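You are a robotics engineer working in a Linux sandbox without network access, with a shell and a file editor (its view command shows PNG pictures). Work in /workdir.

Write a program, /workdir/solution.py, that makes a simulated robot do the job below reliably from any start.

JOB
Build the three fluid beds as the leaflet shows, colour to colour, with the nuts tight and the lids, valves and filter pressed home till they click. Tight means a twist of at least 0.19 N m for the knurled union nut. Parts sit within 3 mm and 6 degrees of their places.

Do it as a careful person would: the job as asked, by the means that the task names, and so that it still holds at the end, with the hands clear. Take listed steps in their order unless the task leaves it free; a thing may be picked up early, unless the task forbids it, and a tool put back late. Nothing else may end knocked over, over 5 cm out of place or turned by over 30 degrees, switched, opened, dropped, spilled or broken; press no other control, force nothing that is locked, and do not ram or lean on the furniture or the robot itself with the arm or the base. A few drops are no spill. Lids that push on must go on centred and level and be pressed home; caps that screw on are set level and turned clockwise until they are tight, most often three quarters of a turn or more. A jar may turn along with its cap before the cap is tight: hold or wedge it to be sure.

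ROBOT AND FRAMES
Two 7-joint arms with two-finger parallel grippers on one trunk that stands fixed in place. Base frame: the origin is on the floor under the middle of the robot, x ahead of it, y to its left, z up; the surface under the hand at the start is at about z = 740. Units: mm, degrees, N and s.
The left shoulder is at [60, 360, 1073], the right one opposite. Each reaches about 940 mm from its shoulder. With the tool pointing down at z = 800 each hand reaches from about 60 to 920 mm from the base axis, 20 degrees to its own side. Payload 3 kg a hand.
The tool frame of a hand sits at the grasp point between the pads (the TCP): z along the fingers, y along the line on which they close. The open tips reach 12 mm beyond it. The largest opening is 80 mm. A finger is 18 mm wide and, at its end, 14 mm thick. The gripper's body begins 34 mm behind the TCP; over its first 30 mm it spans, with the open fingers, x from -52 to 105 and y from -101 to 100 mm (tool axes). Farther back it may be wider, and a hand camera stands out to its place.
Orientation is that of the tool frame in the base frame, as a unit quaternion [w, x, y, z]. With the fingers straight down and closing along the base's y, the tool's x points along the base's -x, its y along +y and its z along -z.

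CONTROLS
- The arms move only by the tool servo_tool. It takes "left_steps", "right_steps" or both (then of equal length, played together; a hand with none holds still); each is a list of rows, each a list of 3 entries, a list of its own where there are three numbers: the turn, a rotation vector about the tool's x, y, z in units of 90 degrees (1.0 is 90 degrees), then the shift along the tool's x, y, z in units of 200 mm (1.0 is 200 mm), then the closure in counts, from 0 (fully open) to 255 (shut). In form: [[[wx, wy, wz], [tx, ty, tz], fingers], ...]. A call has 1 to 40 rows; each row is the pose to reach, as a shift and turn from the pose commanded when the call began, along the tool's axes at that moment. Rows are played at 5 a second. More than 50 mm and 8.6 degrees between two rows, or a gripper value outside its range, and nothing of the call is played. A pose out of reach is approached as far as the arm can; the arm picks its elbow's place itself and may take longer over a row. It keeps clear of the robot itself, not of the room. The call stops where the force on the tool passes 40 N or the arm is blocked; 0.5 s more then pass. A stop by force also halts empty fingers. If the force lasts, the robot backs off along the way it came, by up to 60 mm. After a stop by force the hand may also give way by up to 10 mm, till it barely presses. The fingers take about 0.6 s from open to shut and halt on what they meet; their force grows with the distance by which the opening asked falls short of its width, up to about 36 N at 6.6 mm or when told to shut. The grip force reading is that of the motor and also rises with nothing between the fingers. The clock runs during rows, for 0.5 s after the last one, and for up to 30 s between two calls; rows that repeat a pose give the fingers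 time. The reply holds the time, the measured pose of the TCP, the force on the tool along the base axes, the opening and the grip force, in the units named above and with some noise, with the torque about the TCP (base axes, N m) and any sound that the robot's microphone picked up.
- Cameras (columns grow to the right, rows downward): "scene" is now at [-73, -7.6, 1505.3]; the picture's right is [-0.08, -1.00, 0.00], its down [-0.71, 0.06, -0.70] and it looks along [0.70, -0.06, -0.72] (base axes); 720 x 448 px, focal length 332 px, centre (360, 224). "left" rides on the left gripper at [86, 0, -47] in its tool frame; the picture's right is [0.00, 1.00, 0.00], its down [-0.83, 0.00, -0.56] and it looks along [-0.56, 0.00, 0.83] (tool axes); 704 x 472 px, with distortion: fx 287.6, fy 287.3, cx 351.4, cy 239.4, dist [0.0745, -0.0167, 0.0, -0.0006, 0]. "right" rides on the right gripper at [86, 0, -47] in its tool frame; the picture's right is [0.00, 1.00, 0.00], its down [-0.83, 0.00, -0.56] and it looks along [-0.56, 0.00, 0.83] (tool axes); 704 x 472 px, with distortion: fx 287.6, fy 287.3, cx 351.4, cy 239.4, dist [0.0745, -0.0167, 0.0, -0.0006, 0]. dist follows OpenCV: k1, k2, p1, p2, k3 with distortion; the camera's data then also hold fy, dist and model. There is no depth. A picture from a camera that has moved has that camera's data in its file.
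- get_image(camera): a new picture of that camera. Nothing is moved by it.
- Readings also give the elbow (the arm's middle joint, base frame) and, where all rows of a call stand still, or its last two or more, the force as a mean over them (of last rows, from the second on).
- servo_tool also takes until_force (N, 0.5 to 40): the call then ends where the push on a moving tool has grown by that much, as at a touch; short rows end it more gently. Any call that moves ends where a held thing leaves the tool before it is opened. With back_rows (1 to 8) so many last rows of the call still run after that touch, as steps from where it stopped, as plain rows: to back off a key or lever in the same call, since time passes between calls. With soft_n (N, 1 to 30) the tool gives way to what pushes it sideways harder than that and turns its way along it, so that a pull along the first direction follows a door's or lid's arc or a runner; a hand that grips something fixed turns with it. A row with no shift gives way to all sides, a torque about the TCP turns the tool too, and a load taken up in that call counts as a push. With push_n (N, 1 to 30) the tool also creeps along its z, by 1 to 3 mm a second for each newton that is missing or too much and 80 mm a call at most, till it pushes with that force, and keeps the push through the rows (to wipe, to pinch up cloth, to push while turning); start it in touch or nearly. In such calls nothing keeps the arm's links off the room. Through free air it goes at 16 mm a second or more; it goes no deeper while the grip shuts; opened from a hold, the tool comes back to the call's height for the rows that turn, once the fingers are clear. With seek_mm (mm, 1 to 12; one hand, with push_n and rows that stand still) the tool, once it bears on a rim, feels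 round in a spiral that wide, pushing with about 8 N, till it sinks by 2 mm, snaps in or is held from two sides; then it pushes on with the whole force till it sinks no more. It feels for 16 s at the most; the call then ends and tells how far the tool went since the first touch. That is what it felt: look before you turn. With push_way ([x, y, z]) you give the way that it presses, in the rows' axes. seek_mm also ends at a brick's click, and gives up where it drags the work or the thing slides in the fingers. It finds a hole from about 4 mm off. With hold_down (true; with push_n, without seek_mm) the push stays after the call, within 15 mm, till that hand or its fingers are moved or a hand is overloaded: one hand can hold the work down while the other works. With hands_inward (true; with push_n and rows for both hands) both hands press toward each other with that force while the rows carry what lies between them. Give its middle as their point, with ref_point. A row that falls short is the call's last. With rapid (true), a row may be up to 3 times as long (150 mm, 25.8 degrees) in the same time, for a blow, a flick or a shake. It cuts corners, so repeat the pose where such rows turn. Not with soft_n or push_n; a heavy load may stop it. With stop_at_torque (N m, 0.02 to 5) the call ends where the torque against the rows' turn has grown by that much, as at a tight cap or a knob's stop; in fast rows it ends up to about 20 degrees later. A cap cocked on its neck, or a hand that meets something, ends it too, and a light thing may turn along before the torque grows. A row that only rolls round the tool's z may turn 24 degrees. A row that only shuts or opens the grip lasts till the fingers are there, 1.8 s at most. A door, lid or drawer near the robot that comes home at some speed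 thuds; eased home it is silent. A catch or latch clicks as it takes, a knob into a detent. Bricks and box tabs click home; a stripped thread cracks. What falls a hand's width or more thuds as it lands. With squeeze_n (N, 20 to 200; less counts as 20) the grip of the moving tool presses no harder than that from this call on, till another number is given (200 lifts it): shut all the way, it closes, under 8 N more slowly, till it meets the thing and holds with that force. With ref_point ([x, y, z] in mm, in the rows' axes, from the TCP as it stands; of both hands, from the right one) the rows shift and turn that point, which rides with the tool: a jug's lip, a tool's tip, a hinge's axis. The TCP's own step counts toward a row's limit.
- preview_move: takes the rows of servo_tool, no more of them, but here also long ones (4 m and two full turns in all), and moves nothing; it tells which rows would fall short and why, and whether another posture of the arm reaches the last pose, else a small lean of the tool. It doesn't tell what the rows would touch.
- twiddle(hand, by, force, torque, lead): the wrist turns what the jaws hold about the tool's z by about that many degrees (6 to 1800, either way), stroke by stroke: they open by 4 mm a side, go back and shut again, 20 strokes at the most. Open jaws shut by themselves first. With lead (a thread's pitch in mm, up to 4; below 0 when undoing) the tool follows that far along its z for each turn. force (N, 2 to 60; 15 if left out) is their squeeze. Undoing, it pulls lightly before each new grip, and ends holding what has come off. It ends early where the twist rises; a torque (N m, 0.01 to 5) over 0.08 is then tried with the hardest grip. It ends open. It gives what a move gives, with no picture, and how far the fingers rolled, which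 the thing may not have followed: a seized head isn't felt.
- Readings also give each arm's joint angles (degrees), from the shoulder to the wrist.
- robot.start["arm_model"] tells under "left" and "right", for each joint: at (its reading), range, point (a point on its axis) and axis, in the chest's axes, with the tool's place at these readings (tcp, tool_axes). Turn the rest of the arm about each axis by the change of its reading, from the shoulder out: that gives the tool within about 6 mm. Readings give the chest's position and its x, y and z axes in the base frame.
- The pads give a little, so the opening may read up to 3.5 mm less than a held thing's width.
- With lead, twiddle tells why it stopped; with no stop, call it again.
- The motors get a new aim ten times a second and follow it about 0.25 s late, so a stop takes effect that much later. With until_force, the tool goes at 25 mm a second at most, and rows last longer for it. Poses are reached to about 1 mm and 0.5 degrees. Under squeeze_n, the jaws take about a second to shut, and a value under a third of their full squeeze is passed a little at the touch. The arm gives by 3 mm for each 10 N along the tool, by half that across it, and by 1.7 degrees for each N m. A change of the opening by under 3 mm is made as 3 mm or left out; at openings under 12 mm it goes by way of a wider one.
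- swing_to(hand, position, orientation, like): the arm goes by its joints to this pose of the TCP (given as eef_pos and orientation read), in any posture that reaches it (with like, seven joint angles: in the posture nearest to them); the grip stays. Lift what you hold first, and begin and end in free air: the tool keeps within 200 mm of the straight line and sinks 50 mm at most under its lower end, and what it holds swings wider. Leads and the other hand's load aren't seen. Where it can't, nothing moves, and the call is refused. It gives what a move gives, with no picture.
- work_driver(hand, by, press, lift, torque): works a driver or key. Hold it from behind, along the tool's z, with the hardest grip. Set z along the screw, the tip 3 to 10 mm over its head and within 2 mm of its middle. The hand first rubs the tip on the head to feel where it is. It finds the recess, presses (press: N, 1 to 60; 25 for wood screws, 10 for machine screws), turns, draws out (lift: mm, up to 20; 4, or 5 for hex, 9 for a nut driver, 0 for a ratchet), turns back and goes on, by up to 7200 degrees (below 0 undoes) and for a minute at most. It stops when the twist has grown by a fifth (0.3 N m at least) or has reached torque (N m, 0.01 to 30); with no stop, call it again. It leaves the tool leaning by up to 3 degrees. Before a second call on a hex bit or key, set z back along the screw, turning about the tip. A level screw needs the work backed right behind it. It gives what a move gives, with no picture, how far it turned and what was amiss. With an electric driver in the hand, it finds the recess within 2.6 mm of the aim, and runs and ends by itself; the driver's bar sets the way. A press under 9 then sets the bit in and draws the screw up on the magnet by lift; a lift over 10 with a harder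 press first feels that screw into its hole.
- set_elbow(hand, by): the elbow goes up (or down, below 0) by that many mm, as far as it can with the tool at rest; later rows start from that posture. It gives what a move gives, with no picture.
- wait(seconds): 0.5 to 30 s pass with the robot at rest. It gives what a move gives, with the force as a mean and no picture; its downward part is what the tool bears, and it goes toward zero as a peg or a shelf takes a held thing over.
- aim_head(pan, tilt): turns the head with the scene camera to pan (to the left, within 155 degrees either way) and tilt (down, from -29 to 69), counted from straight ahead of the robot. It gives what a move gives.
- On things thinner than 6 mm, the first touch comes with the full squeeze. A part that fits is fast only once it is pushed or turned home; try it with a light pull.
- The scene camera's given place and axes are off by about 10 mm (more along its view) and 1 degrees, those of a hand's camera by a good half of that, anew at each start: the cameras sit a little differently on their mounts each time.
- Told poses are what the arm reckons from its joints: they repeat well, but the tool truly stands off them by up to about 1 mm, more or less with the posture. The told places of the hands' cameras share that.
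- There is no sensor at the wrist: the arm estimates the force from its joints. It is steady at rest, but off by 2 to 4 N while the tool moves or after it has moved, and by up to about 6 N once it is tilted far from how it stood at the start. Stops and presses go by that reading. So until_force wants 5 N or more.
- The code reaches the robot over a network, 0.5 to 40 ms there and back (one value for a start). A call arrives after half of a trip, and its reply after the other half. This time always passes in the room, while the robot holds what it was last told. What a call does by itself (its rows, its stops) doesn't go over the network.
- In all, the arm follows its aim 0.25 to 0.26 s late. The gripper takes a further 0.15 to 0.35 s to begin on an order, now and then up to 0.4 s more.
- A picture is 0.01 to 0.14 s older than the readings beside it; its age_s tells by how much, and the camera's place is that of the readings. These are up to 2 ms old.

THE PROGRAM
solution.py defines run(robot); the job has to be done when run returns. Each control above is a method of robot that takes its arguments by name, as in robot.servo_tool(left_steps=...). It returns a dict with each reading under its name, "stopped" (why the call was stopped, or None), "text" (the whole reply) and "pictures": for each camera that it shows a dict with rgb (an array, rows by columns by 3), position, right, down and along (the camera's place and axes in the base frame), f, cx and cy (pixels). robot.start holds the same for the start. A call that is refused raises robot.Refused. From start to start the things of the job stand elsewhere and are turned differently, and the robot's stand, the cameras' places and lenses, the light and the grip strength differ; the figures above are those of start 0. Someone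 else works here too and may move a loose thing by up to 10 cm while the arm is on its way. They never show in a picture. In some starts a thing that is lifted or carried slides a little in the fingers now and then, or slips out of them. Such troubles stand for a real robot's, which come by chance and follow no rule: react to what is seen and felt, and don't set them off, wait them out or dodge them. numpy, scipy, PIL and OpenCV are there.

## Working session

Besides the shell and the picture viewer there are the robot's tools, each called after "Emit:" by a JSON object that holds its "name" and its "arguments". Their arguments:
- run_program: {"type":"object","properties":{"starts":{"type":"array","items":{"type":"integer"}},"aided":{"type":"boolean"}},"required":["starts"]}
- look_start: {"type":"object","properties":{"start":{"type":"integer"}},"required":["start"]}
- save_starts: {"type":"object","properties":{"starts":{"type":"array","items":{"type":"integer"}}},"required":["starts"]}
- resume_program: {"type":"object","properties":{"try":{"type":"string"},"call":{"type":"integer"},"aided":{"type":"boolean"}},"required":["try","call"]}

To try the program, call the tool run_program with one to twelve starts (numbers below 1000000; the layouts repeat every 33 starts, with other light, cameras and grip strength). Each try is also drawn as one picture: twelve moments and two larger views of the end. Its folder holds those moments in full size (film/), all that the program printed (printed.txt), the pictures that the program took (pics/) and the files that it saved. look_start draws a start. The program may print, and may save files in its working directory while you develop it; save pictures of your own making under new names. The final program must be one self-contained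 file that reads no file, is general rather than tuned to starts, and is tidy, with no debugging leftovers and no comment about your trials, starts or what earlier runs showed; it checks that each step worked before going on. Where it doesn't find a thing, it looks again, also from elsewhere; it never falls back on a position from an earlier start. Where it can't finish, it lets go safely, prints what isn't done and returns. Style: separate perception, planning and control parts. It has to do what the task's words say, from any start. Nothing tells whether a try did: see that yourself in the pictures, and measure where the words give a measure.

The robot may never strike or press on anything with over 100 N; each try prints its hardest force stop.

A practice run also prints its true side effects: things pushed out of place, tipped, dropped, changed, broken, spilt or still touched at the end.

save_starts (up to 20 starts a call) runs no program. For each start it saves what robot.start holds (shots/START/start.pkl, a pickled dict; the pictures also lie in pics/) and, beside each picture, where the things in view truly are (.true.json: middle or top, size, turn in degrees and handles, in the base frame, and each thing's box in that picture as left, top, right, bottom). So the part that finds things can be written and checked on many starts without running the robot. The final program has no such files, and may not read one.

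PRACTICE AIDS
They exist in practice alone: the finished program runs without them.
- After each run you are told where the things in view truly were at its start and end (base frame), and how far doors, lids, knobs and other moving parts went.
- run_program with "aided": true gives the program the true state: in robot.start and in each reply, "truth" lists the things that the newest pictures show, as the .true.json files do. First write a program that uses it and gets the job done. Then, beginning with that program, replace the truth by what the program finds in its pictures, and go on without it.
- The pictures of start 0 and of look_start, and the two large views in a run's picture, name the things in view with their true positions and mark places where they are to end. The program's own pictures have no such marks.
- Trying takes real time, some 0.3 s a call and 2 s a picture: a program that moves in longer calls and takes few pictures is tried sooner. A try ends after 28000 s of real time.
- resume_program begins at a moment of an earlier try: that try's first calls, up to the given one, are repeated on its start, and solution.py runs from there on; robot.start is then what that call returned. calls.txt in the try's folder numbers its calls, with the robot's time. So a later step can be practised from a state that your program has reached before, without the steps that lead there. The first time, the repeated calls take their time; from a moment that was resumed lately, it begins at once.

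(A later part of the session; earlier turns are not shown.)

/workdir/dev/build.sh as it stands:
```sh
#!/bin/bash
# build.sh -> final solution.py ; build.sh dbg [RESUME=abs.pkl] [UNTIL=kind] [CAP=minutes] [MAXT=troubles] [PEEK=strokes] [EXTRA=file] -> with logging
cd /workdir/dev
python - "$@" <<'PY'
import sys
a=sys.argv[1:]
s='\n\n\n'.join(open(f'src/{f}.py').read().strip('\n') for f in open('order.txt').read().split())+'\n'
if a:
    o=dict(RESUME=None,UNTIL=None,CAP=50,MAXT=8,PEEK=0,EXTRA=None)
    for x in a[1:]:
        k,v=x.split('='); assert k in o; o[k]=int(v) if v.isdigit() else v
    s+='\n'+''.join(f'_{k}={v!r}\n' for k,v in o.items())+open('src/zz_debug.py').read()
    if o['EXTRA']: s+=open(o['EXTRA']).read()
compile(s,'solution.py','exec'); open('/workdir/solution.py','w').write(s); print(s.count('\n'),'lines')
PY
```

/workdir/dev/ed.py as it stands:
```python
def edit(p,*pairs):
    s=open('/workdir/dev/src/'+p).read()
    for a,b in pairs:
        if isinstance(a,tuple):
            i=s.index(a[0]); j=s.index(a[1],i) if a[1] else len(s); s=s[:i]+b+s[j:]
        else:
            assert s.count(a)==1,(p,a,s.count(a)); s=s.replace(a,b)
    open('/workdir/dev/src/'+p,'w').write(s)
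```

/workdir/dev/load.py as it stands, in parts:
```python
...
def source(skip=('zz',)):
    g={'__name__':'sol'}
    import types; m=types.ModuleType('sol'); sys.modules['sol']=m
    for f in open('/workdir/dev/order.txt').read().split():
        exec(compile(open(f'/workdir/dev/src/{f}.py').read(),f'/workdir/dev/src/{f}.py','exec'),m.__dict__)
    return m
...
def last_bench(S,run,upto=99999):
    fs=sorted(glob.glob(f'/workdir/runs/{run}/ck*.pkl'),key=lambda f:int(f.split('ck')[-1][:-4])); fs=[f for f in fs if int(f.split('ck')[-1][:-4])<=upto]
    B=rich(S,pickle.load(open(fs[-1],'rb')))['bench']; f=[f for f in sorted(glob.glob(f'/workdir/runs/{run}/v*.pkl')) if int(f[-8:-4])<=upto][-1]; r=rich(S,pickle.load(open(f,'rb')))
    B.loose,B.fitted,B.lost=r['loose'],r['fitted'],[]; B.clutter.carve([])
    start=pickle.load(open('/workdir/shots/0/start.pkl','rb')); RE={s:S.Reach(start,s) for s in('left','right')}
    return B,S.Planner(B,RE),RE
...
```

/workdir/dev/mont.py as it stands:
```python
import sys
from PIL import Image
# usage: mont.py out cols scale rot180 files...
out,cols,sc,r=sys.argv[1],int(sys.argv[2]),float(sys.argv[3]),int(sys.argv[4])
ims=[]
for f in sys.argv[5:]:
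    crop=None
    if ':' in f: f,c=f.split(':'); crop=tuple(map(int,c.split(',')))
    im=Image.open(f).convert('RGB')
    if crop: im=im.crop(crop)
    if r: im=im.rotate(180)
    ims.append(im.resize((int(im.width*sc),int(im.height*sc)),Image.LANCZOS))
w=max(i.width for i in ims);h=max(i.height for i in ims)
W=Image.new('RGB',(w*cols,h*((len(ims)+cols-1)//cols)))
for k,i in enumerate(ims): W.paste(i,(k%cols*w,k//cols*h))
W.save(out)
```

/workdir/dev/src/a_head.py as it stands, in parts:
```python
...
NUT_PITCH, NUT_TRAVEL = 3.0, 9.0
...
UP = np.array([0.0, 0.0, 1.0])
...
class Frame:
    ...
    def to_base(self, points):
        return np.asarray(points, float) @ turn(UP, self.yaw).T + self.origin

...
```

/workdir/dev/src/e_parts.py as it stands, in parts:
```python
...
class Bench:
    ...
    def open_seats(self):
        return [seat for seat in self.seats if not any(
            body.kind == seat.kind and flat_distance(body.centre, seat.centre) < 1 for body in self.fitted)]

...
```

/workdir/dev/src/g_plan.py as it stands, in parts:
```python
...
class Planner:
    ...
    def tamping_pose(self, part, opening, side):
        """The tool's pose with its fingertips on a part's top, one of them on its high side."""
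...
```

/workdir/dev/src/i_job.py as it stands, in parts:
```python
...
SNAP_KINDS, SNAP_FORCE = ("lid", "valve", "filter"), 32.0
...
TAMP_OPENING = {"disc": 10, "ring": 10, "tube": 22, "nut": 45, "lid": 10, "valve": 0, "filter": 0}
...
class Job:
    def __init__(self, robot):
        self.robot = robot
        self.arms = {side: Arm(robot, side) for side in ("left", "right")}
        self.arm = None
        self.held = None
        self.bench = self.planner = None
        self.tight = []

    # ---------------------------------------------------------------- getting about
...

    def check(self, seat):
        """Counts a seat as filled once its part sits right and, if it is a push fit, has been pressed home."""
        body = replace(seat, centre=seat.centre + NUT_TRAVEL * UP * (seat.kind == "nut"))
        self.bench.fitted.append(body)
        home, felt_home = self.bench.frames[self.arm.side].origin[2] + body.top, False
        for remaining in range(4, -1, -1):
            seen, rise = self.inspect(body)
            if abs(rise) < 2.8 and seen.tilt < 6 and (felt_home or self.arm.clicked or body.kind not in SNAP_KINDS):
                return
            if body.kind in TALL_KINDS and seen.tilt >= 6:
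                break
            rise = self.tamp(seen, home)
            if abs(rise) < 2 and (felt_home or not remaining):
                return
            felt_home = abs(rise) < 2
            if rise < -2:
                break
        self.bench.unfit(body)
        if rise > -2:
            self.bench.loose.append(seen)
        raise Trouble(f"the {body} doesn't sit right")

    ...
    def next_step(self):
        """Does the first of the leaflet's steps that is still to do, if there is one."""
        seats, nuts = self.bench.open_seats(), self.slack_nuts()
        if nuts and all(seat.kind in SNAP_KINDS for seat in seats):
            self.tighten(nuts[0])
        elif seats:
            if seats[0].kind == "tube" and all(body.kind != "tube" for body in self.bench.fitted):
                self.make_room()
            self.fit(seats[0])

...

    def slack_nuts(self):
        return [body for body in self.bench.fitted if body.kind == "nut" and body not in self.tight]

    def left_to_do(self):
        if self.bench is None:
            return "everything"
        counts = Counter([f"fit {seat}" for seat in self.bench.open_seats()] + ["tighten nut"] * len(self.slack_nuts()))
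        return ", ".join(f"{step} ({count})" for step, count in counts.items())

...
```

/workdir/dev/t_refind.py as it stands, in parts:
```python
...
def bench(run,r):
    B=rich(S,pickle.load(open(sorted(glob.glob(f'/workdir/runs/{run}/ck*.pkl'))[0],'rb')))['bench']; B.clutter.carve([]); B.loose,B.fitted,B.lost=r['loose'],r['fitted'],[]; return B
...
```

View /tmp/m.png

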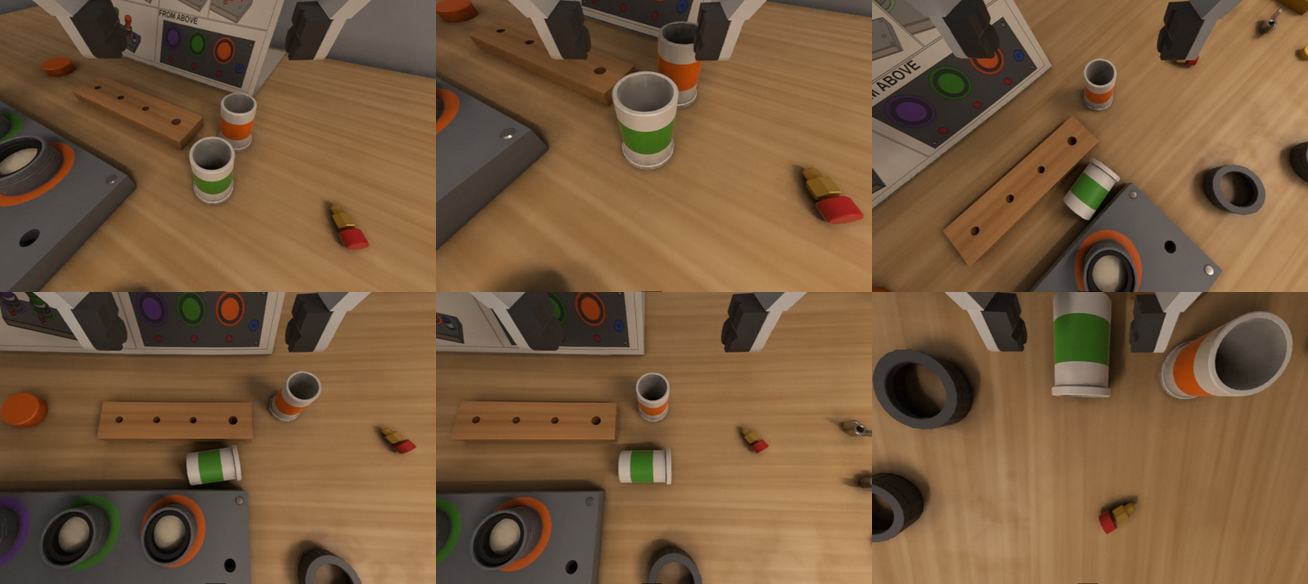

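```bash
cd /workdir; P=runs/044_start146/pics; python dev/mont.py /tmp/m.png 3 0.62 1 $P/296_right.png $P/306_right.png $P/308_right.png $P/310_right.png $P/394_right.png $P/401_right.png; awk '$1>=250 && $1<=292' runs/044_start146/calls.txt | tr '\n' ';'; grep -n "def find_seated" -B2 -A32 dev/src/e_parts.py; grep -n "def check_tubes" -A22 dev/src/e_parts.py
```

```text
250 504.1 s servo_tool;251 504.1 s get_image;252 505.4 s servo_tool;253 508.2 s servo_tool;254 509.7 s servo_tool;255 511.4 s servo_tool;256 517.4 s servo_tool;257 518.3 s servo_tool;258 518.3 s get_image;259 519.8 s servo_tool;260 520.9 s servo_tool;261 522.0 s servo_tool;262 523.7 s servo_tool;263 524.5 s servo_tool;264 525.8 s servo_tool;265 526.9 s servo_tool;266 528.8 s servo_tool;267 530.1 s servo_tool;268 530.1 s get_image;269 532.8 s servo_tool;270 532.8 s get_image;271 534.9 s servo_tool;272 534.9 s get_image;273 538.0 s servo_tool;274 539.7 s servo_tool;275 540.8 s servo_tool;276 541.9 s servo_tool;277 543.0 s servo_tool;278 546.1 s servo_tool;279 547.0 s servo_tool;280 547.6 s servo_tool;281 551.6 s servo_tool;282 553.3 s servo_tool;283 553.3 s get_image;284 555.8 s servo_tool;285 557.3 s servo_tool;286 557.3 s get_image;287 560.2 s servo_tool;288 561.3 s servo_tool;289 562.8 s servo_tool;290 564.5 s servo_tool;291 566.4 s servo_tool;292 567.9 s servo_tool;243-
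244-
245:def find_seated(view, seat, manifold):
246-    """The part in a seat, which may stand too high or cocked there; None if the seat is empty."""
247-    place = manifold.frame.to_base(seat.centre)
248-    if seat.kind == "ring":  # A socket's rim looks much like a ring, but doesn't hide the disc's edge.
249-        edge = circle(place - 4 * UP, 19.5, 60)[0]
250-        dark = view.lookup(likeness(view, "black"), view.project(edge[unhidden(view, edge, [manifold])]))
251-        if dark.sum() <= 0.7 * len(dark):
252-            return None
253-    guesses = [replace(seat, centre=place + rise * UP) for rise in (0, 3, 6, 9, 12, 16, 20)]
254-    if seat.kind in ("valve", "filter"):
255-        mouth = at_height(place, manifold.frame.origin[2])
256-        leans = [turn(direction(azimuth), 10) for azimuth in range(0, 360, 45)]
257-        guesses += [guess.carried(mouth - lean @ mouth, lean) for guess in guesses[:4] for lean in leans]
258-    return best_fit(view, guesses, [manifold], (0.1, 5.0, 3.0))
259-
260-
261-def find_rack(views, manifold):
262-    """The valve rack, told from the table's wood by its row of holes; None if it isn't there."""
263-    frame = Frame(at_height(manifold.frame.origin, manifold.table + RACK_HEIGHT), manifold.frame.yaw)
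264-    pattern = np.array([[0, y, 0] for y in RACK_HOLE_Y])
265-    for span, cell, yaws in ((360, 2.5, np.arange(-90, 90, 3)), (5, 0.5, np.arange(-3, 3.1, 0.25))):
266-        patch = Map(frame.origin - span - 90, frame.origin + span + 90, max(cell, 1.0))
267-        _, blue, light = patch.blend(views, frame.origin[2], hues, manifold)
268-        size = round(10 / patch.cell)
269-        rim = cv2.circle(np.zeros((2 * size + 1,) * 2, np.uint8), (size, size), size, 1)
270-        holes = np.clip(cv2.erode(light, rim) - light, 0, 0.5) * (cv2.dilate(blue, rim) < 0.12)
271-        holes = cv2.GaussianBlur(holes, (0, 0), 3 / patch.cell)
272-
273-        def score(origins, rotation):
274-            return holes[patch.index(origins + pattern @ rotation.T)].mean(1)
275-
276-        frame, merit = best_frame(score, frame.origin, (span, span), cell, frame.yaw + yaws)
277-    return Block(frame, RACK_X, RACK_Y) if merit > 0.15 else None
485:    def check_tubes(self, view, side, screens=()):
486-        """Gives up the tubes that have left their seats, as they easily do until their nuts are screwed down."""
487-        frame = self.manifold(side).frame
488-        for tube in [body for body in self.fitted if body.kind == "tube"]:
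489-            nuts = [body for body in self.fitted if body.kind == "nut" and flat_distance(body.centre, tube.centre) < 1]
490-            others = [Manifold(frame, [body for body in self.fitted if body is not tube]), *self.loose, *screens]
491-            if (all(nut.centre[2] > HEIGHTS["nut"][0] + NUT_TRAVEL / 2 for nut in nuts)
492-                    and is_gone(replace(tube, centre=frame.to_base(tube.centre)), view, others, least_share=0.45)):
493-                for body in nuts + [tube]:
494-                    self.unfit(body)
495-
496-    def measure(self, part, views, side):
497-        """Brings a part's pose up to date from close views; raises Trouble if it isn't there."""
498-        self.search(views[-1:], side)
499-        if part in self.loose:
500-            finder = Finder(self, views, side, [other for other in self.loose if other is not part])
501-            screens, shifts = finder.screens(part.centre), grid_points(range(-10, 11), range(-10, 11), [0])
502-            moved = replace(part, centre=part.centre + shifts[mean_match(views, part, screens, shifts).argmax()])
503-            guesses = part, moved, at_rest(moved, views[-1].place, finder.floor_at(moved.centre))
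504-            better, merit = max((refine(views, guess, screens) for guess in guesses), key=merit_of)
505-            if len(views) > 1:
506-                other = (None, 0) if part.kind in CAPS else refine(views, replace(better, axis=-better.axis), screens)
507-                if merit < 0.72:
```

View /tmp/m.png

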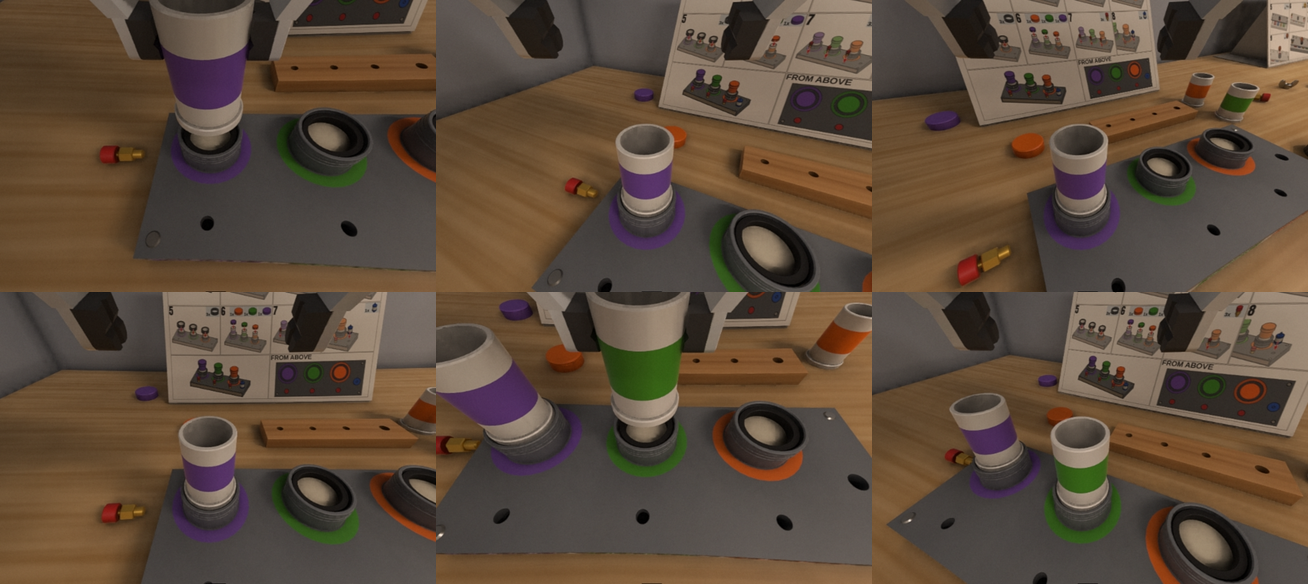

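```bash
cd /workdir; sed -n '/^class Bench/,/def measure/p' dev/src/e_parts.py; cat dev/src/zz_debug.py | sed -n 1,121p | cut -c1-200; sed -n 40,100p dev/src/a_head.py
```

```text
class Bench:
    """What is known of the table. Each arm has its own frame for the manifold, since each errs in its own way."""

    EXTENT = np.array([[-380.0, -660.0, 0.0], [400.0, 580.0, 0.0]])

    def __init__(self, frames, seats, views):
        self.frames, self.seats = frames, seats
        self.fitted, self.loose, self.lost = [], [], []
        manifold = self.manifold()
        self.low, self.high = manifold.frame.origin + self.EXTENT
        self.rack = find_rack(views, manifold)
        self.clutter = Clutter(views, self.low, self.high, manifold.table, self.blocks())
        self.wall = self.clutter.wall(manifold.frame)
        self.search(views)

    def manifold(self, side=None):
        frames = [self.frames[side]] if side else list(self.frames.values())
        frame = Frame(np.mean([f.origin for f in frames], 0), float(np.mean([f.yaw for f in frames])))
        return Manifold(frame, self.fitted)

    def blocks(self, side=None):
        return [self.manifold(side).plate] + ([self.rack] if self.rack else [])

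    def solids(self, side=None, but=None):
        loose = [part for part in self.loose if part is not but]
        return self.blocks(side) + self.manifold(side).bodies + [self.clutter, self.wall] + loose

    def floor_at(self, points, side=None):
        floor = np.full(np.shape(points)[:-1], self.manifold(side).table)
        for block in self.blocks(side):
            floor = np.where(block.beyond(points) < 0, block.frame.origin[2], floor)
        return floor

    def open_seats(self):
        return [seat for seat in self.seats if not any(
            body.kind == seat.kind and flat_distance(body.centre, seat.centre) < 1 for body in self.fitted)]

    def missing(self):
        return Counter(seat.name for seat in self.seats) - Counter(body.name for body in self.fitted + self.loose)

    def lose(self, part):
        """Gives up what was believed about a part, but for the place at which to look for it."""
        self.loose = [other for other in self.loose if other is not part]
        self.lost.append(part)

    def unfit(self, body):
        """Counts a part as lost that was taken to be in its seat."""
        self.fitted.remove(body)
        self.lose(replace(body, centre=self.manifold().frame.to_base(body.centre)))

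    def search(self, views, side=None, propped=False):
        """Gives up the parts that are no longer in their places, and looks for all that are missing."""
        for part in self.loose:
            screens = [self.manifold(side)] + [other for other in self.loose if other is not part]
            # A face in deep shade loses its colour, but not its outline.
            if is_gone(part, views[-1], screens) and refine(views[-1:], part, screens)[1] < POOR_MERIT:
                self.lose(part)
        self.check_tubes(views[-1], side)
        if self.missing():
            self.loose = Finder(self, views, side, self.loose).find(self.missing(), propped)
            self.clutter.carve([], self.loose)

    def check_tubes(self, view, side, screens=()):
        """Gives up the tubes that have left their seats, as they easily do until their nuts are screwed down."""
        frame = self.manifold(side).frame
        for tube in [body for body in self.fitted if body.kind == "tube"]:
            nuts = [body for body in self.fitted if body.kind == "nut" and flat_distance(body.centre, tube.centre) < 1]
            others = [Manifold(frame, [body for body in self.fitted if body is not tube]), *self.loose, *screens]
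            if (all(nut.centre[2] > HEIGHTS["nut"][0] + NUT_TRAVEL / 2 for nut in nuts)
                    and is_gone(replace(tube, centre=frame.to_base(tube.centre)), view, others, least_share=0.45)):
                for body in nuts + [tube]:
                    self.unfit(body)

    def measure(self, part, views, side):


# ---- dev only: logging, records, checkpoints
import pickle as _pk, time as _tm, traceback as _tb, copy as _cp
np.set_printoptions(precision=1, suppress=True, linewidth=200)
_NAME={'disc':'porous disc','ring':'sealing ring','tube':'powder tube','nut':'knurled union nut','lid':'dust lid','valve':'needle valve','filter':'air filter'}
class _D: n=0; log=None; truth=[]; recs=[]; depth=0; job=None; clock=0; tag=''; t0=_tm.time(); troubles=0; subject=None; strokes=0
def _L(*a): print(f'{_D.n:4d} {_D.clock:6.0f}',' '*_D.depth,*a,file=_D.log,flush=True)
class _Rob:
    def __init__(s,r): s.r=r; s.start=r.start; s.Refused=r.Refused
    def __getattr__(s,name):
        def f(**kw):
            _D.n+=1
            if _tm.time()-_D.t0>_CAP*60: raise SystemError('time cap')
            try: out=getattr(s.r,name)(**kw)
            except s.r.Refused as e: _L('REFUSED',name,e); raise
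            _D.clock=out.get('clock',_D.clock)
            if name=='get_image': _D.truth=out.get('truth') or []; _D.pic=out['pictures'][kw['camera']]
            else:
                sd='left' if 'left_steps' in kw else 'right' if 'right_steps' in kw else kw.get('hand')
                if sd:
                    ex=[l for l in out['text'].split('\n') if 'heard' in l or 'reach' in l]
                    _L('  .',name[:5],sd[0],len(kw.get(sd+'_steps',[])),*[k[:7] for k in kw if k in('until_force','stop_at_torque')],np.array(out[sd+'_eef_pos']),'F',np.array(out[sd+'_contact_force'])
            return out
        return f
def _true(b):
    c=[t for t in _D.truth if t['name']==_NAME[b.kind]]
    if not c: return ''
    t=min(c,key=lambda t:np.linalg.norm(b.centre-t['centre'])); return f"true {t['centre']} tilt {t.get('tilt')} err {b.centre-t['centre']}"
def _show(x): return f'{x} {x.centre} t{x.tilt:.0f} h{heading(x.axis):.0f}' if isinstance(x,Body) else str(x) if isinstance(x,(str,np.ndarray,float,int)) else ''
def _wrap(cls,name,after=None):
    f=getattr(cls,name)
    def g(self,*a,**k):
        _L(name,*map(_show,a)); _D.depth+=1; old=_D.tag
        _D.tag=name
        if name in('inspect','take'): _D.subject=a[0]
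        try:
            r=f(self,*a,**k)
            if after: after(self,r,*a)
            return r
        except Trouble as e:
            if not getattr(e,'seen',0):
                _L('TROUBLE',e); e.seen=1; _D.troubles+=1
                if _D.troubles>_MAXT: raise SystemError('too many troubles')
            raise
        finally: _D.depth-=1; _D.tag=old
    setattr(cls,name,g)
def _state(j): return dict(n=_D.n,bench=j.bench,tight=j.tight,side=j.arm.side,arms={s:{k:v for k,v in a.__dict__.items() if k!='robot'} for s,a in j.arms.items()})
def _ckpt(j,*a):
    f=j.bench.clutter.field; j.bench.clutter.field=None
    _pk.dump(_plain(_state(j)),open(f'ck{_D.n}.pkl','wb')); j.bench.clutter.field=f; _L('CKPT',len(j.bench.fitted),len(j.tight))
def _plain(x,memo=None):
    memo={} if memo is None else memo
    if isinstance(x,(Body,Frame,Block,Bench,Clutter,Map,Reach)):
        if id(x) not in memo: memo[id(x)]={'__c':type(x).__name__,**{k:_plain(v,memo) for k,v in x.__dict__.items()}}
        return memo[id(x)]
    if isinstance(x,dict): return {k:_plain(v,memo) for k,v in x.items()}
    if isinstance(x,list): return [_plain(v,memo) for v in x]
    return x
def _rich(x,memo=None):
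    memo={} if memo is None else memo
    if isinstance(x,dict) and '__c' in x:
        if id(x) not in memo: o=memo[id(x)]=object.__new__(globals()[x['__c']]); o.__dict__.update({k:_rich(v,memo) for k,v in x.items() if k!='__c'})
        return memo[id(x)]
    if isinstance(x,dict): return {k:_rich(v,memo) for k,v in x.items()}
    if isinstance(x,list): return [_rich(v,memo) for v in x]
    return x
_look=Arm.look
def _look2(self):
    v=_look(self); j=_D.job; b=j.bench
    r=_plain(dict(n=_D.n,tag=_D.tag,side=self.side,pic={**_D.pic,'rgb':cv2.imencode('.png',v.rgb)[1]},mount=self.mount,tool=v.tool,truth=_D.truth,held=j.held,subject=_D.subject,frame=b and b.frames[se
    _pk.dump(r,open(f'v{_D.n:04d}.pkl','wb')); _L('  look',_D.tag); return v
Arm.look=_look2
for _n in 'survey find_missing look_round push untangle take put_down set_aside fit insert check tighten tamp'.split():
    if hasattr(Job,_n): _wrap(Job,_n)
_wrap(Job,'persist',_ckpt)
_wrap(Job,'grip',lambda j,r,p,g:_L('held',_show(j.held),g.side,'yaw',round(tool_yaw(g.rotation)),'lean',round(np.degrees(np.arcsin(-g.rotation[2,0]))),'open',round(g.opening)))
_wrap(Job,'line_up',lambda j,r,s:_L('lined aim',j.held.carried(*r[:2]).centre,'nominal',j.bench.frames[j.arm.side].to_base(s.centre),'depth %.1f'%r[2]))
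_fh=find_held
def find_held(v,h,pose):
    r,slid=_fh(v,h,pose); _L('inhand',h,h.centre,'->',*((r.centre,'swing %.1f'%angle_between(h.axis,r.axis),'tilt %.1f'%r.carried(*pose).tilt,'SLID'*int(slid),_true(r.carried(*pose))) if r is not h el
_wrap(Job,'inspect',lambda j,r,b:_L('seen',_show(r[0]),'rise %.1f'%r[1],_true(r[0])))
_tw=Arm.twist
def _tw2(self,arc,ax,lim):
    r=_tw(self,arc,ax,lim); _D.strokes+=1; t=''
    if _PEEK and _D.strokes%_PEEK==0:
        self.robot.get_image(camera=self.side); c=[t for t in _D.truth if t['name']==_NAME['nut'] and flat_distance(t['centre'],ax)<20]
        t=c and (c[0]['centre'],c[0]['yaw'],c[0]['tilt'])
    _L('twist %.2f'%r,t); return r
Arm.twist=_tw2
_wrap(Bench,'measure',lambda b,r,p,*a:_L('->',_show(p),_true(p)))
_route=Planner.route
def _route2(self,*a):
    t=_tm.process_time(); r=_route(self,*a)
    if r is None:
        b=self.bench; _pk.dump(_plain(dict(args=list(a),loose=b.loose,fitted=b.fitted)),open(f'noway{_D.n}.pkl','wb')); _L('NOWAY %.0f s'%(_tm.process_time()-t))
    return r
Planner.route=_route2
_run=run; _init=Job.__init__
def _init2(self,robot): _D.job=self; _init(self,robot)
Job.__init__=_init2
def run(robot):
    _D.log=open('log.txt','w'); t0=_tm.time(); c0=_tm.process_time(); rob=_Rob(robot)
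    try:
        if _RESUME:
            st=_rich(_pk.load(open(_RESUME,'rb'))); _D.n=st['n']
            def init(j,robot):
                _D.job=j; j.robot=robot; j.arms={}
                for s,d in st['arms'].items(): a=j.arms[s]=object.__new__(Arm); a.__dict__.update(d); a.robot=robot; a.joints=getattr(a,'joints',a.reach.posture(*a.pose)[0])
                j.arm=j.arms[st['side']]; j.held=None; j.bench=st['bench']; j.tight=st['tight']; j.bench.lost=getattr(j.bench,'lost',[]); j.bench.clutter.carve([]); j.bench.wall=j.bench.clutter.wall(j
                j.planner=Planner(j.bench,{s:a.reach for s,a in j.arms.items()})
            Job.__init__=init; Job.survey=lambda j:None
        if _UNTIL:
            bs=Job.next_step; ks=list(HEIGHTS)
            def step(j):
                if ks.index(j.bench.open_seats()[0].kind)>ks.index(_UNTIL): raise SystemError('until')
                bs(j)
            Job.next_step=step
        _run(rob)
    except Exception: _L(_tb.format_exc()); print(_tb.format_exc()[-500:])
    finally: print('real',round(_tm.time()-t0),'cpu',round(_tm.process_time()-c0))
# (from, to, inner radius, outer radius, colour). "own" stands for the colour of its bed.
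SHAPES = {
    "disc": [(-5, 5, 0, 22.3, "cream")],
    "ring": [(-4, 4, 17.2, 22.4, "black")],
    "tube": [(-31, -27.5, 17, 22.4, "white"), (-27.5, -9, 17, 20.05, "white"),
             (-9, 17.5, 17, 20.05, "own"), (17.5, 31, 17, 20.05, "white")],
    "nut": [(-9.5, 6, 25.8, 29.5, "grey"), (6, 9.5, 20.7, 29.5, "grey")],
    "lid": [(-7.5, 3.5, 20.3, 23.5, "own"), (3.5, 7.5, 0, 23.5, "own")],
    "valve": [(-17.7, -8.7, 0, 4.1, "brass"), (-8.7, 2.6, 0, 7.2, "brass"),
              (2.6, 6, 0, 2.5, "brass"), (6, 18, 0, 8.6, "red")],
    "filter": [(-27.7, -18, 0, 5.8, "blue"), (-18, -10, 0, 12.8, "blue"), (-10, 8, 0, 12.2, "white"),
               (8, 14.8, 0, 12.8, "blue"), (14.8, 27.7, 0, 3.2, "blue")],
    "socket": [(-SOCKET_HEIGHT, 0, 22.9, 25.6, "grey")],
}
BEVELS = {"disc": 1.2, "ring": 1.3, "tube": 0.6, "nut": 0.6, "lid": 1.1, "valve": 0.6}
KEY_COLOUR = {"disc": "cream", "ring": "black", "tube": "own", "nut": "grey", "lid": "own",
              "valve": "red", "filter": "blue"}
STUB_LENGTH = 9.3
LYING_SLOPE = {"valve": 6.5, "tube": -2.4}

# The leaflet's steps in their order. For each part, the height of its middle over the plate when it
# is home, and when it first meets the mouth that takes it.
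HEIGHTS = {"disc": (8.0, 28.4), "ring": (17.0, 27.4), "tube": (52.0, 54.4), "nut": (23.7, 92.5),
           "lid": (79.5, 90.5), "valve": (9.3, 17.7), "filter": (18.8, 27.7)}
NUT_PITCH, NUT_TRAVEL = 3.0, 9.0
# The hand can't follow these parts all the way: it lets them go with its TCP at this height over the plate.
RELEASE_HEIGHT = {"disc": 36.2, "ring": 36.2, "nut": 52.0}

UP = np.array([0.0, 0.0, 1.0])


class Trouble(Exception):
    """A step did not work; it may be tried again."""


def unit(v):
    v = np.asarray(v, float)
    return v / np.maximum(np.linalg.norm(v, axis=-1, keepdims=True), 1e-9)


def turn(axis, degrees):
    return Rotation.from_rotvec(unit(axis) * np.radians(degrees)).as_matrix()


def heading(v):
    return float(np.degrees(np.arctan2(v[1], v[0])))


def direction(azimuth, elevation=0.0):
    a, e = np.radians([azimuth, elevation])
    return np.array([np.cos(a) * np.cos(e), np.sin(a) * np.cos(e), np.sin(e)])


def wrap(degrees):
    return (degrees + 180.0) % 360.0 - 180.0


def angle_between(a, b):
    return float(np.degrees(np.arccos(np.clip(np.dot(a, b), -1, 1))))
```

```bash
cd /workdir/dev; python - <<'E'
from ed import edit
edit('i_job.py',
('        self.tight = []\n','        self.verified, self.tight = [], []\n'),
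('''    def check(self, seat):
        """Counts a seat as filled once its part sits right and, if it is a push fit, has been pressed home."""
        body = replace(seat, centre=seat.centre + NUT_TRAVEL * UP * (seat.kind == "nut"))
        self.bench.fitted.append(body)
        home,''','''    def check(self, seat):
        """Takes a seat to be filled, and makes sure of it."""
        self.bench.fitted.append(replace(seat, centre=seat.centre + NUT_TRAVEL * UP * (seat.kind == "nut")))
        self.verify(self.bench.fitted[-1])

    def verify(self, body):
        """Passes a part once it sits right and, if it is a push fit, has been pressed home."""
        home,'''),
('''body.kind not in SNAP_KINDS):
                return
''','''body.kind not in SNAP_KINDS):
                return self.verified.append(body)
'''),
('''            if abs(rise) < 2 and (felt_home or not remaining):
                return
''','''            if abs(rise) < 2 and (felt_home or not remaining):
                return self.verified.append(body)
'''),
('''        seats, nuts = self.bench.open_seats(), self.slack_nuts()
        if nuts and all(''','''        seats, nuts = self.bench.open_seats(), self.slack_nuts()
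        if doubtful := self.unverified():
            self.arm.clicked = False
            self.verify(doubtful[0])
        elif nuts and all('''),
('''    def slack_nuts(self):
''','''    def unverified(self):
        return [body for body in self.bench.fitted if body not in self.verified]

    def slack_nuts(self):
'''),
('''        counts = Counter([f"fit {seat}" for seat in self.bench.open_seats()] + ["tighten nut"] * len(self.slack_nuts()))
''','''        counts = Counter([f"check {body}" for body in self.unverified()] + ["tighten nut"] * len(self.slack_nuts())
                         + [f"fit {seat}" for seat in self.bench.open_seats()])
'''))
E
sed -n '/def check(self/,/def tighten/p' src/i_job.py
cat > t_tamp.py <<'E'
from load import *
S=source()
for run in ('043_start135','043_start22','043_start13'):
  B,P,RE=last_bench(S,run); B.loose=[]; B.fitted=list(B.seats); base={s:B.frames[s].origin.copy() for s in B.frames}
  for dy in ((0,50,100) if base['left'][1]<0 else (-50,0,50)):
    for s in B.frames: B.frames[s].origin=base[s]+[0,dy,0]
    bad=[]
    for k,seat in enumerate(B.seats):
      for side in RE:
        B.fitted=B.seats[:k+1]; part=S.replace(seat,centre=B.frames[side].to_base(seat.centre))
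        try: P.tamping_pose(part,S.TAMP_OPENING[seat.kind],side)
        except S.Trouble: bad.append((side,str(seat),seat.centre[1]))
    print(run,B.frames['left'].origin,bad)
E
python t_tamp.py; ./build.sh dbg CAP=30 MAXT=30 UNTIL=nut
```

```text
    def check(self, seat):
        """Takes a seat to be filled, and makes sure of it."""
        self.bench.fitted.append(replace(seat, centre=seat.centre + NUT_TRAVEL * UP * (seat.kind == "nut")))
        self.verify(self.bench.fitted[-1])

    def verify(self, body):
        """Passes a part once it sits right and, if it is a push fit, has been pressed home."""
        home, felt_home = self.bench.frames[self.arm.side].origin[2] + body.top, False
        for remaining in range(4, -1, -1):
            seen, rise = self.inspect(body)
            if abs(rise) < 2.8 and seen.tilt < 6 and (felt_home or self.arm.clicked or body.kind not in SNAP_KINDS):
                return self.verified.append(body)
            if body.kind in TALL_KINDS and seen.tilt >= 6:
                break
            rise = self.tamp(seen, home)
            if abs(rise) < 2 and (felt_home or not remaining):
                return self.verified.append(body)
            felt_home = abs(rise) < 2
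            if rise < -2:
                break
        self.bench.unfit(body)
        if rise > -2:
            self.bench.loose.append(seen)
        raise Trouble(f"the {body} doesn't sit right")

    def tamp(self, part, home):
        """Presses on a part with the fingertips; tells how far above the height `home` they then feel its top."""
        arm, opening = self.arm, TAMP_OPENING[part.kind]
        position, rotation = self.planner.tamping_pose(part, opening, arm.side)
        arm.jaws(opening)
        self.go(position + 15 * UP, rotation)
        arm.settle(position + 15 * UP, rotation)
        arm.clicked, end = False, position[2] + home - part.top
        arm.lower(end - 4, pace=1.5)
        arm.press(SNAP_FORCE if part.kind in SNAP_KINDS else 7, end - 3)
        felt = arm.position[2] - end
        arm.shift(35 * UP, pace=12.0)
        arm.jaws(60)
        return felt

    def tighten(self, nut):
043_start135 [626.12 -15.32 768.25] []
043_start135 [626.12  34.68 768.25] []
043_start135 [626.12  84.68 768.25] []
043_start22 [677.05 -14.63 767.86] []
043_start22 [677.05  35.37 767.86] []
043_start22 [677.05  85.37 767.86] [('right', 'disc', np.float64(95.0))]
043_start13 [626.09 -14.92 767.98] []
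043_start13 [626.09  35.08 767.98] []
043_start13 [626.09  85.08 767.98] []
2671 lines
```

Emit:
{"name": "run_program", "arguments": {"starts": [146], "aided": true}}

```text
start 146: the program ran to its end; ended at 733 s after 394 calls; force stops 0; side effects: none; picture: runs/045_start146/film.png
truly, at the start (base frame, mm): porous disc middle [673.0, 283.0, 745.0], turned 85.0 degrees; sealing ring middle [701.0, 180.0, 744.0], turned -150.0 degrees; powder tube middle [490.0, -261.0, 771.0], turned 28.0 degrees; porous disc middle [478.0, 259.0, 745.0], turned 166.0 degrees; sealing ring middle [464.0, 338.0, 744.0], turned -102.0 degrees; powder tube middle [712.0, -268.0, 771.0], turned -84.0 degrees; porous disc middle [896.0, 333.0, 745.0], turned -98.0 degrees; sealing ring middle [637.0, 372.0, 744.0], turned 120.0 degrees; powder tube middle [786.0, -258.0, 771.0], turned 153.0 degrees; knurled union nut middle [516.0, -388.0, 749.0], turned 178.0 degrees; dust lid middle [913.0, 234.0, 747.0], turned 160.0 degrees; needle valve middle [682.0, -122.0, 748.0], turned -116.0 degrees; knurled union nut middle [477.0, -120.0, 749.0], turned 56.0 degrees; dust lid middle [393.0, 103.0, 747.0], turned -179.0 degrees; needle valve middle [629.0, 167.0, 748.0], turned -84.0 degrees; knurled union nut middle [573.0, -283.0, 749.0], turned 97.0 degrees
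truly, at the end (base frame, mm): sealing ring middle [628.0, -110.0, 785.0], turned -125.0 degrees; powder tube middle [627.0, 80.0, 820.0], turned 8.0 degrees; powder tube middle [627.0, -15.0, 820.0], turned -113.0 degrees; porous disc middle [627.0, -110.0, 776.0], turned -22.0 degrees; powder tube middle [627.0, -110.0, 820.0], turned 123.0 degrees; knurled union nut middle [627.0, -110.0, 801.0], turned -150.0 degrees; dust lid middle [913.0, 234.0, 747.0], turned 160.0 degrees; needle valve middle [447.0, 187.0, 748.0], turned 112.0 degrees; knurled union nut middle [627.0, 80.0, 801.0], turned 56.0 degrees; dust lid middle [393.0, 103.0, 747.0], turned -179.0 degrees; needle valve middle [629.0, 167.0, 748.0], turned -84.0 degrees; knurled union nut middle [627.0, -15.0, 801.0], turned 109.0 degrees; dust lid middle [776.0, 109.0, 747.0], turned 16.0 degrees; needle valve middle [736.0, -395.0, 748.0], turned 32.0 degrees; air filter middle [695.0, 268.0, 753.0], turned 33.0 degrees; valve holder middle [760.0, -103.0, 749.0], turned -90.0 degrees
Trying again: the left arm was stopped: stopped in row 11 (left hand): the held thing left the tool; the commanded pose is now the measured one.
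Trying again: the left arm was stopped: stopped in row 24 (left hand): the held thing left the tool; the commanded pose is now the measured one.
()
    ~~~~~~~~~^^
  File "solution.py", line 2508, in build
    self.persist()
    ~~~~~~~~~~~~^^
  File "solution.py", line 2588, in g
    r=f(self,*a,**k)
  File "solution.py", line 2499, in persist
    return self.next_step()
           ~~~~~~~~~~~~~~^^
  File "solution.py", line 2666, in step
    if ks.index(j.bench.open_seats()[0].kind)>ks.index(_UNTIL): raise SystemError('until')
                                                                ^^^^^^^^^^^^^^^^^^^^^^^^^^
SystemError: until

real 984 cpu 466
```

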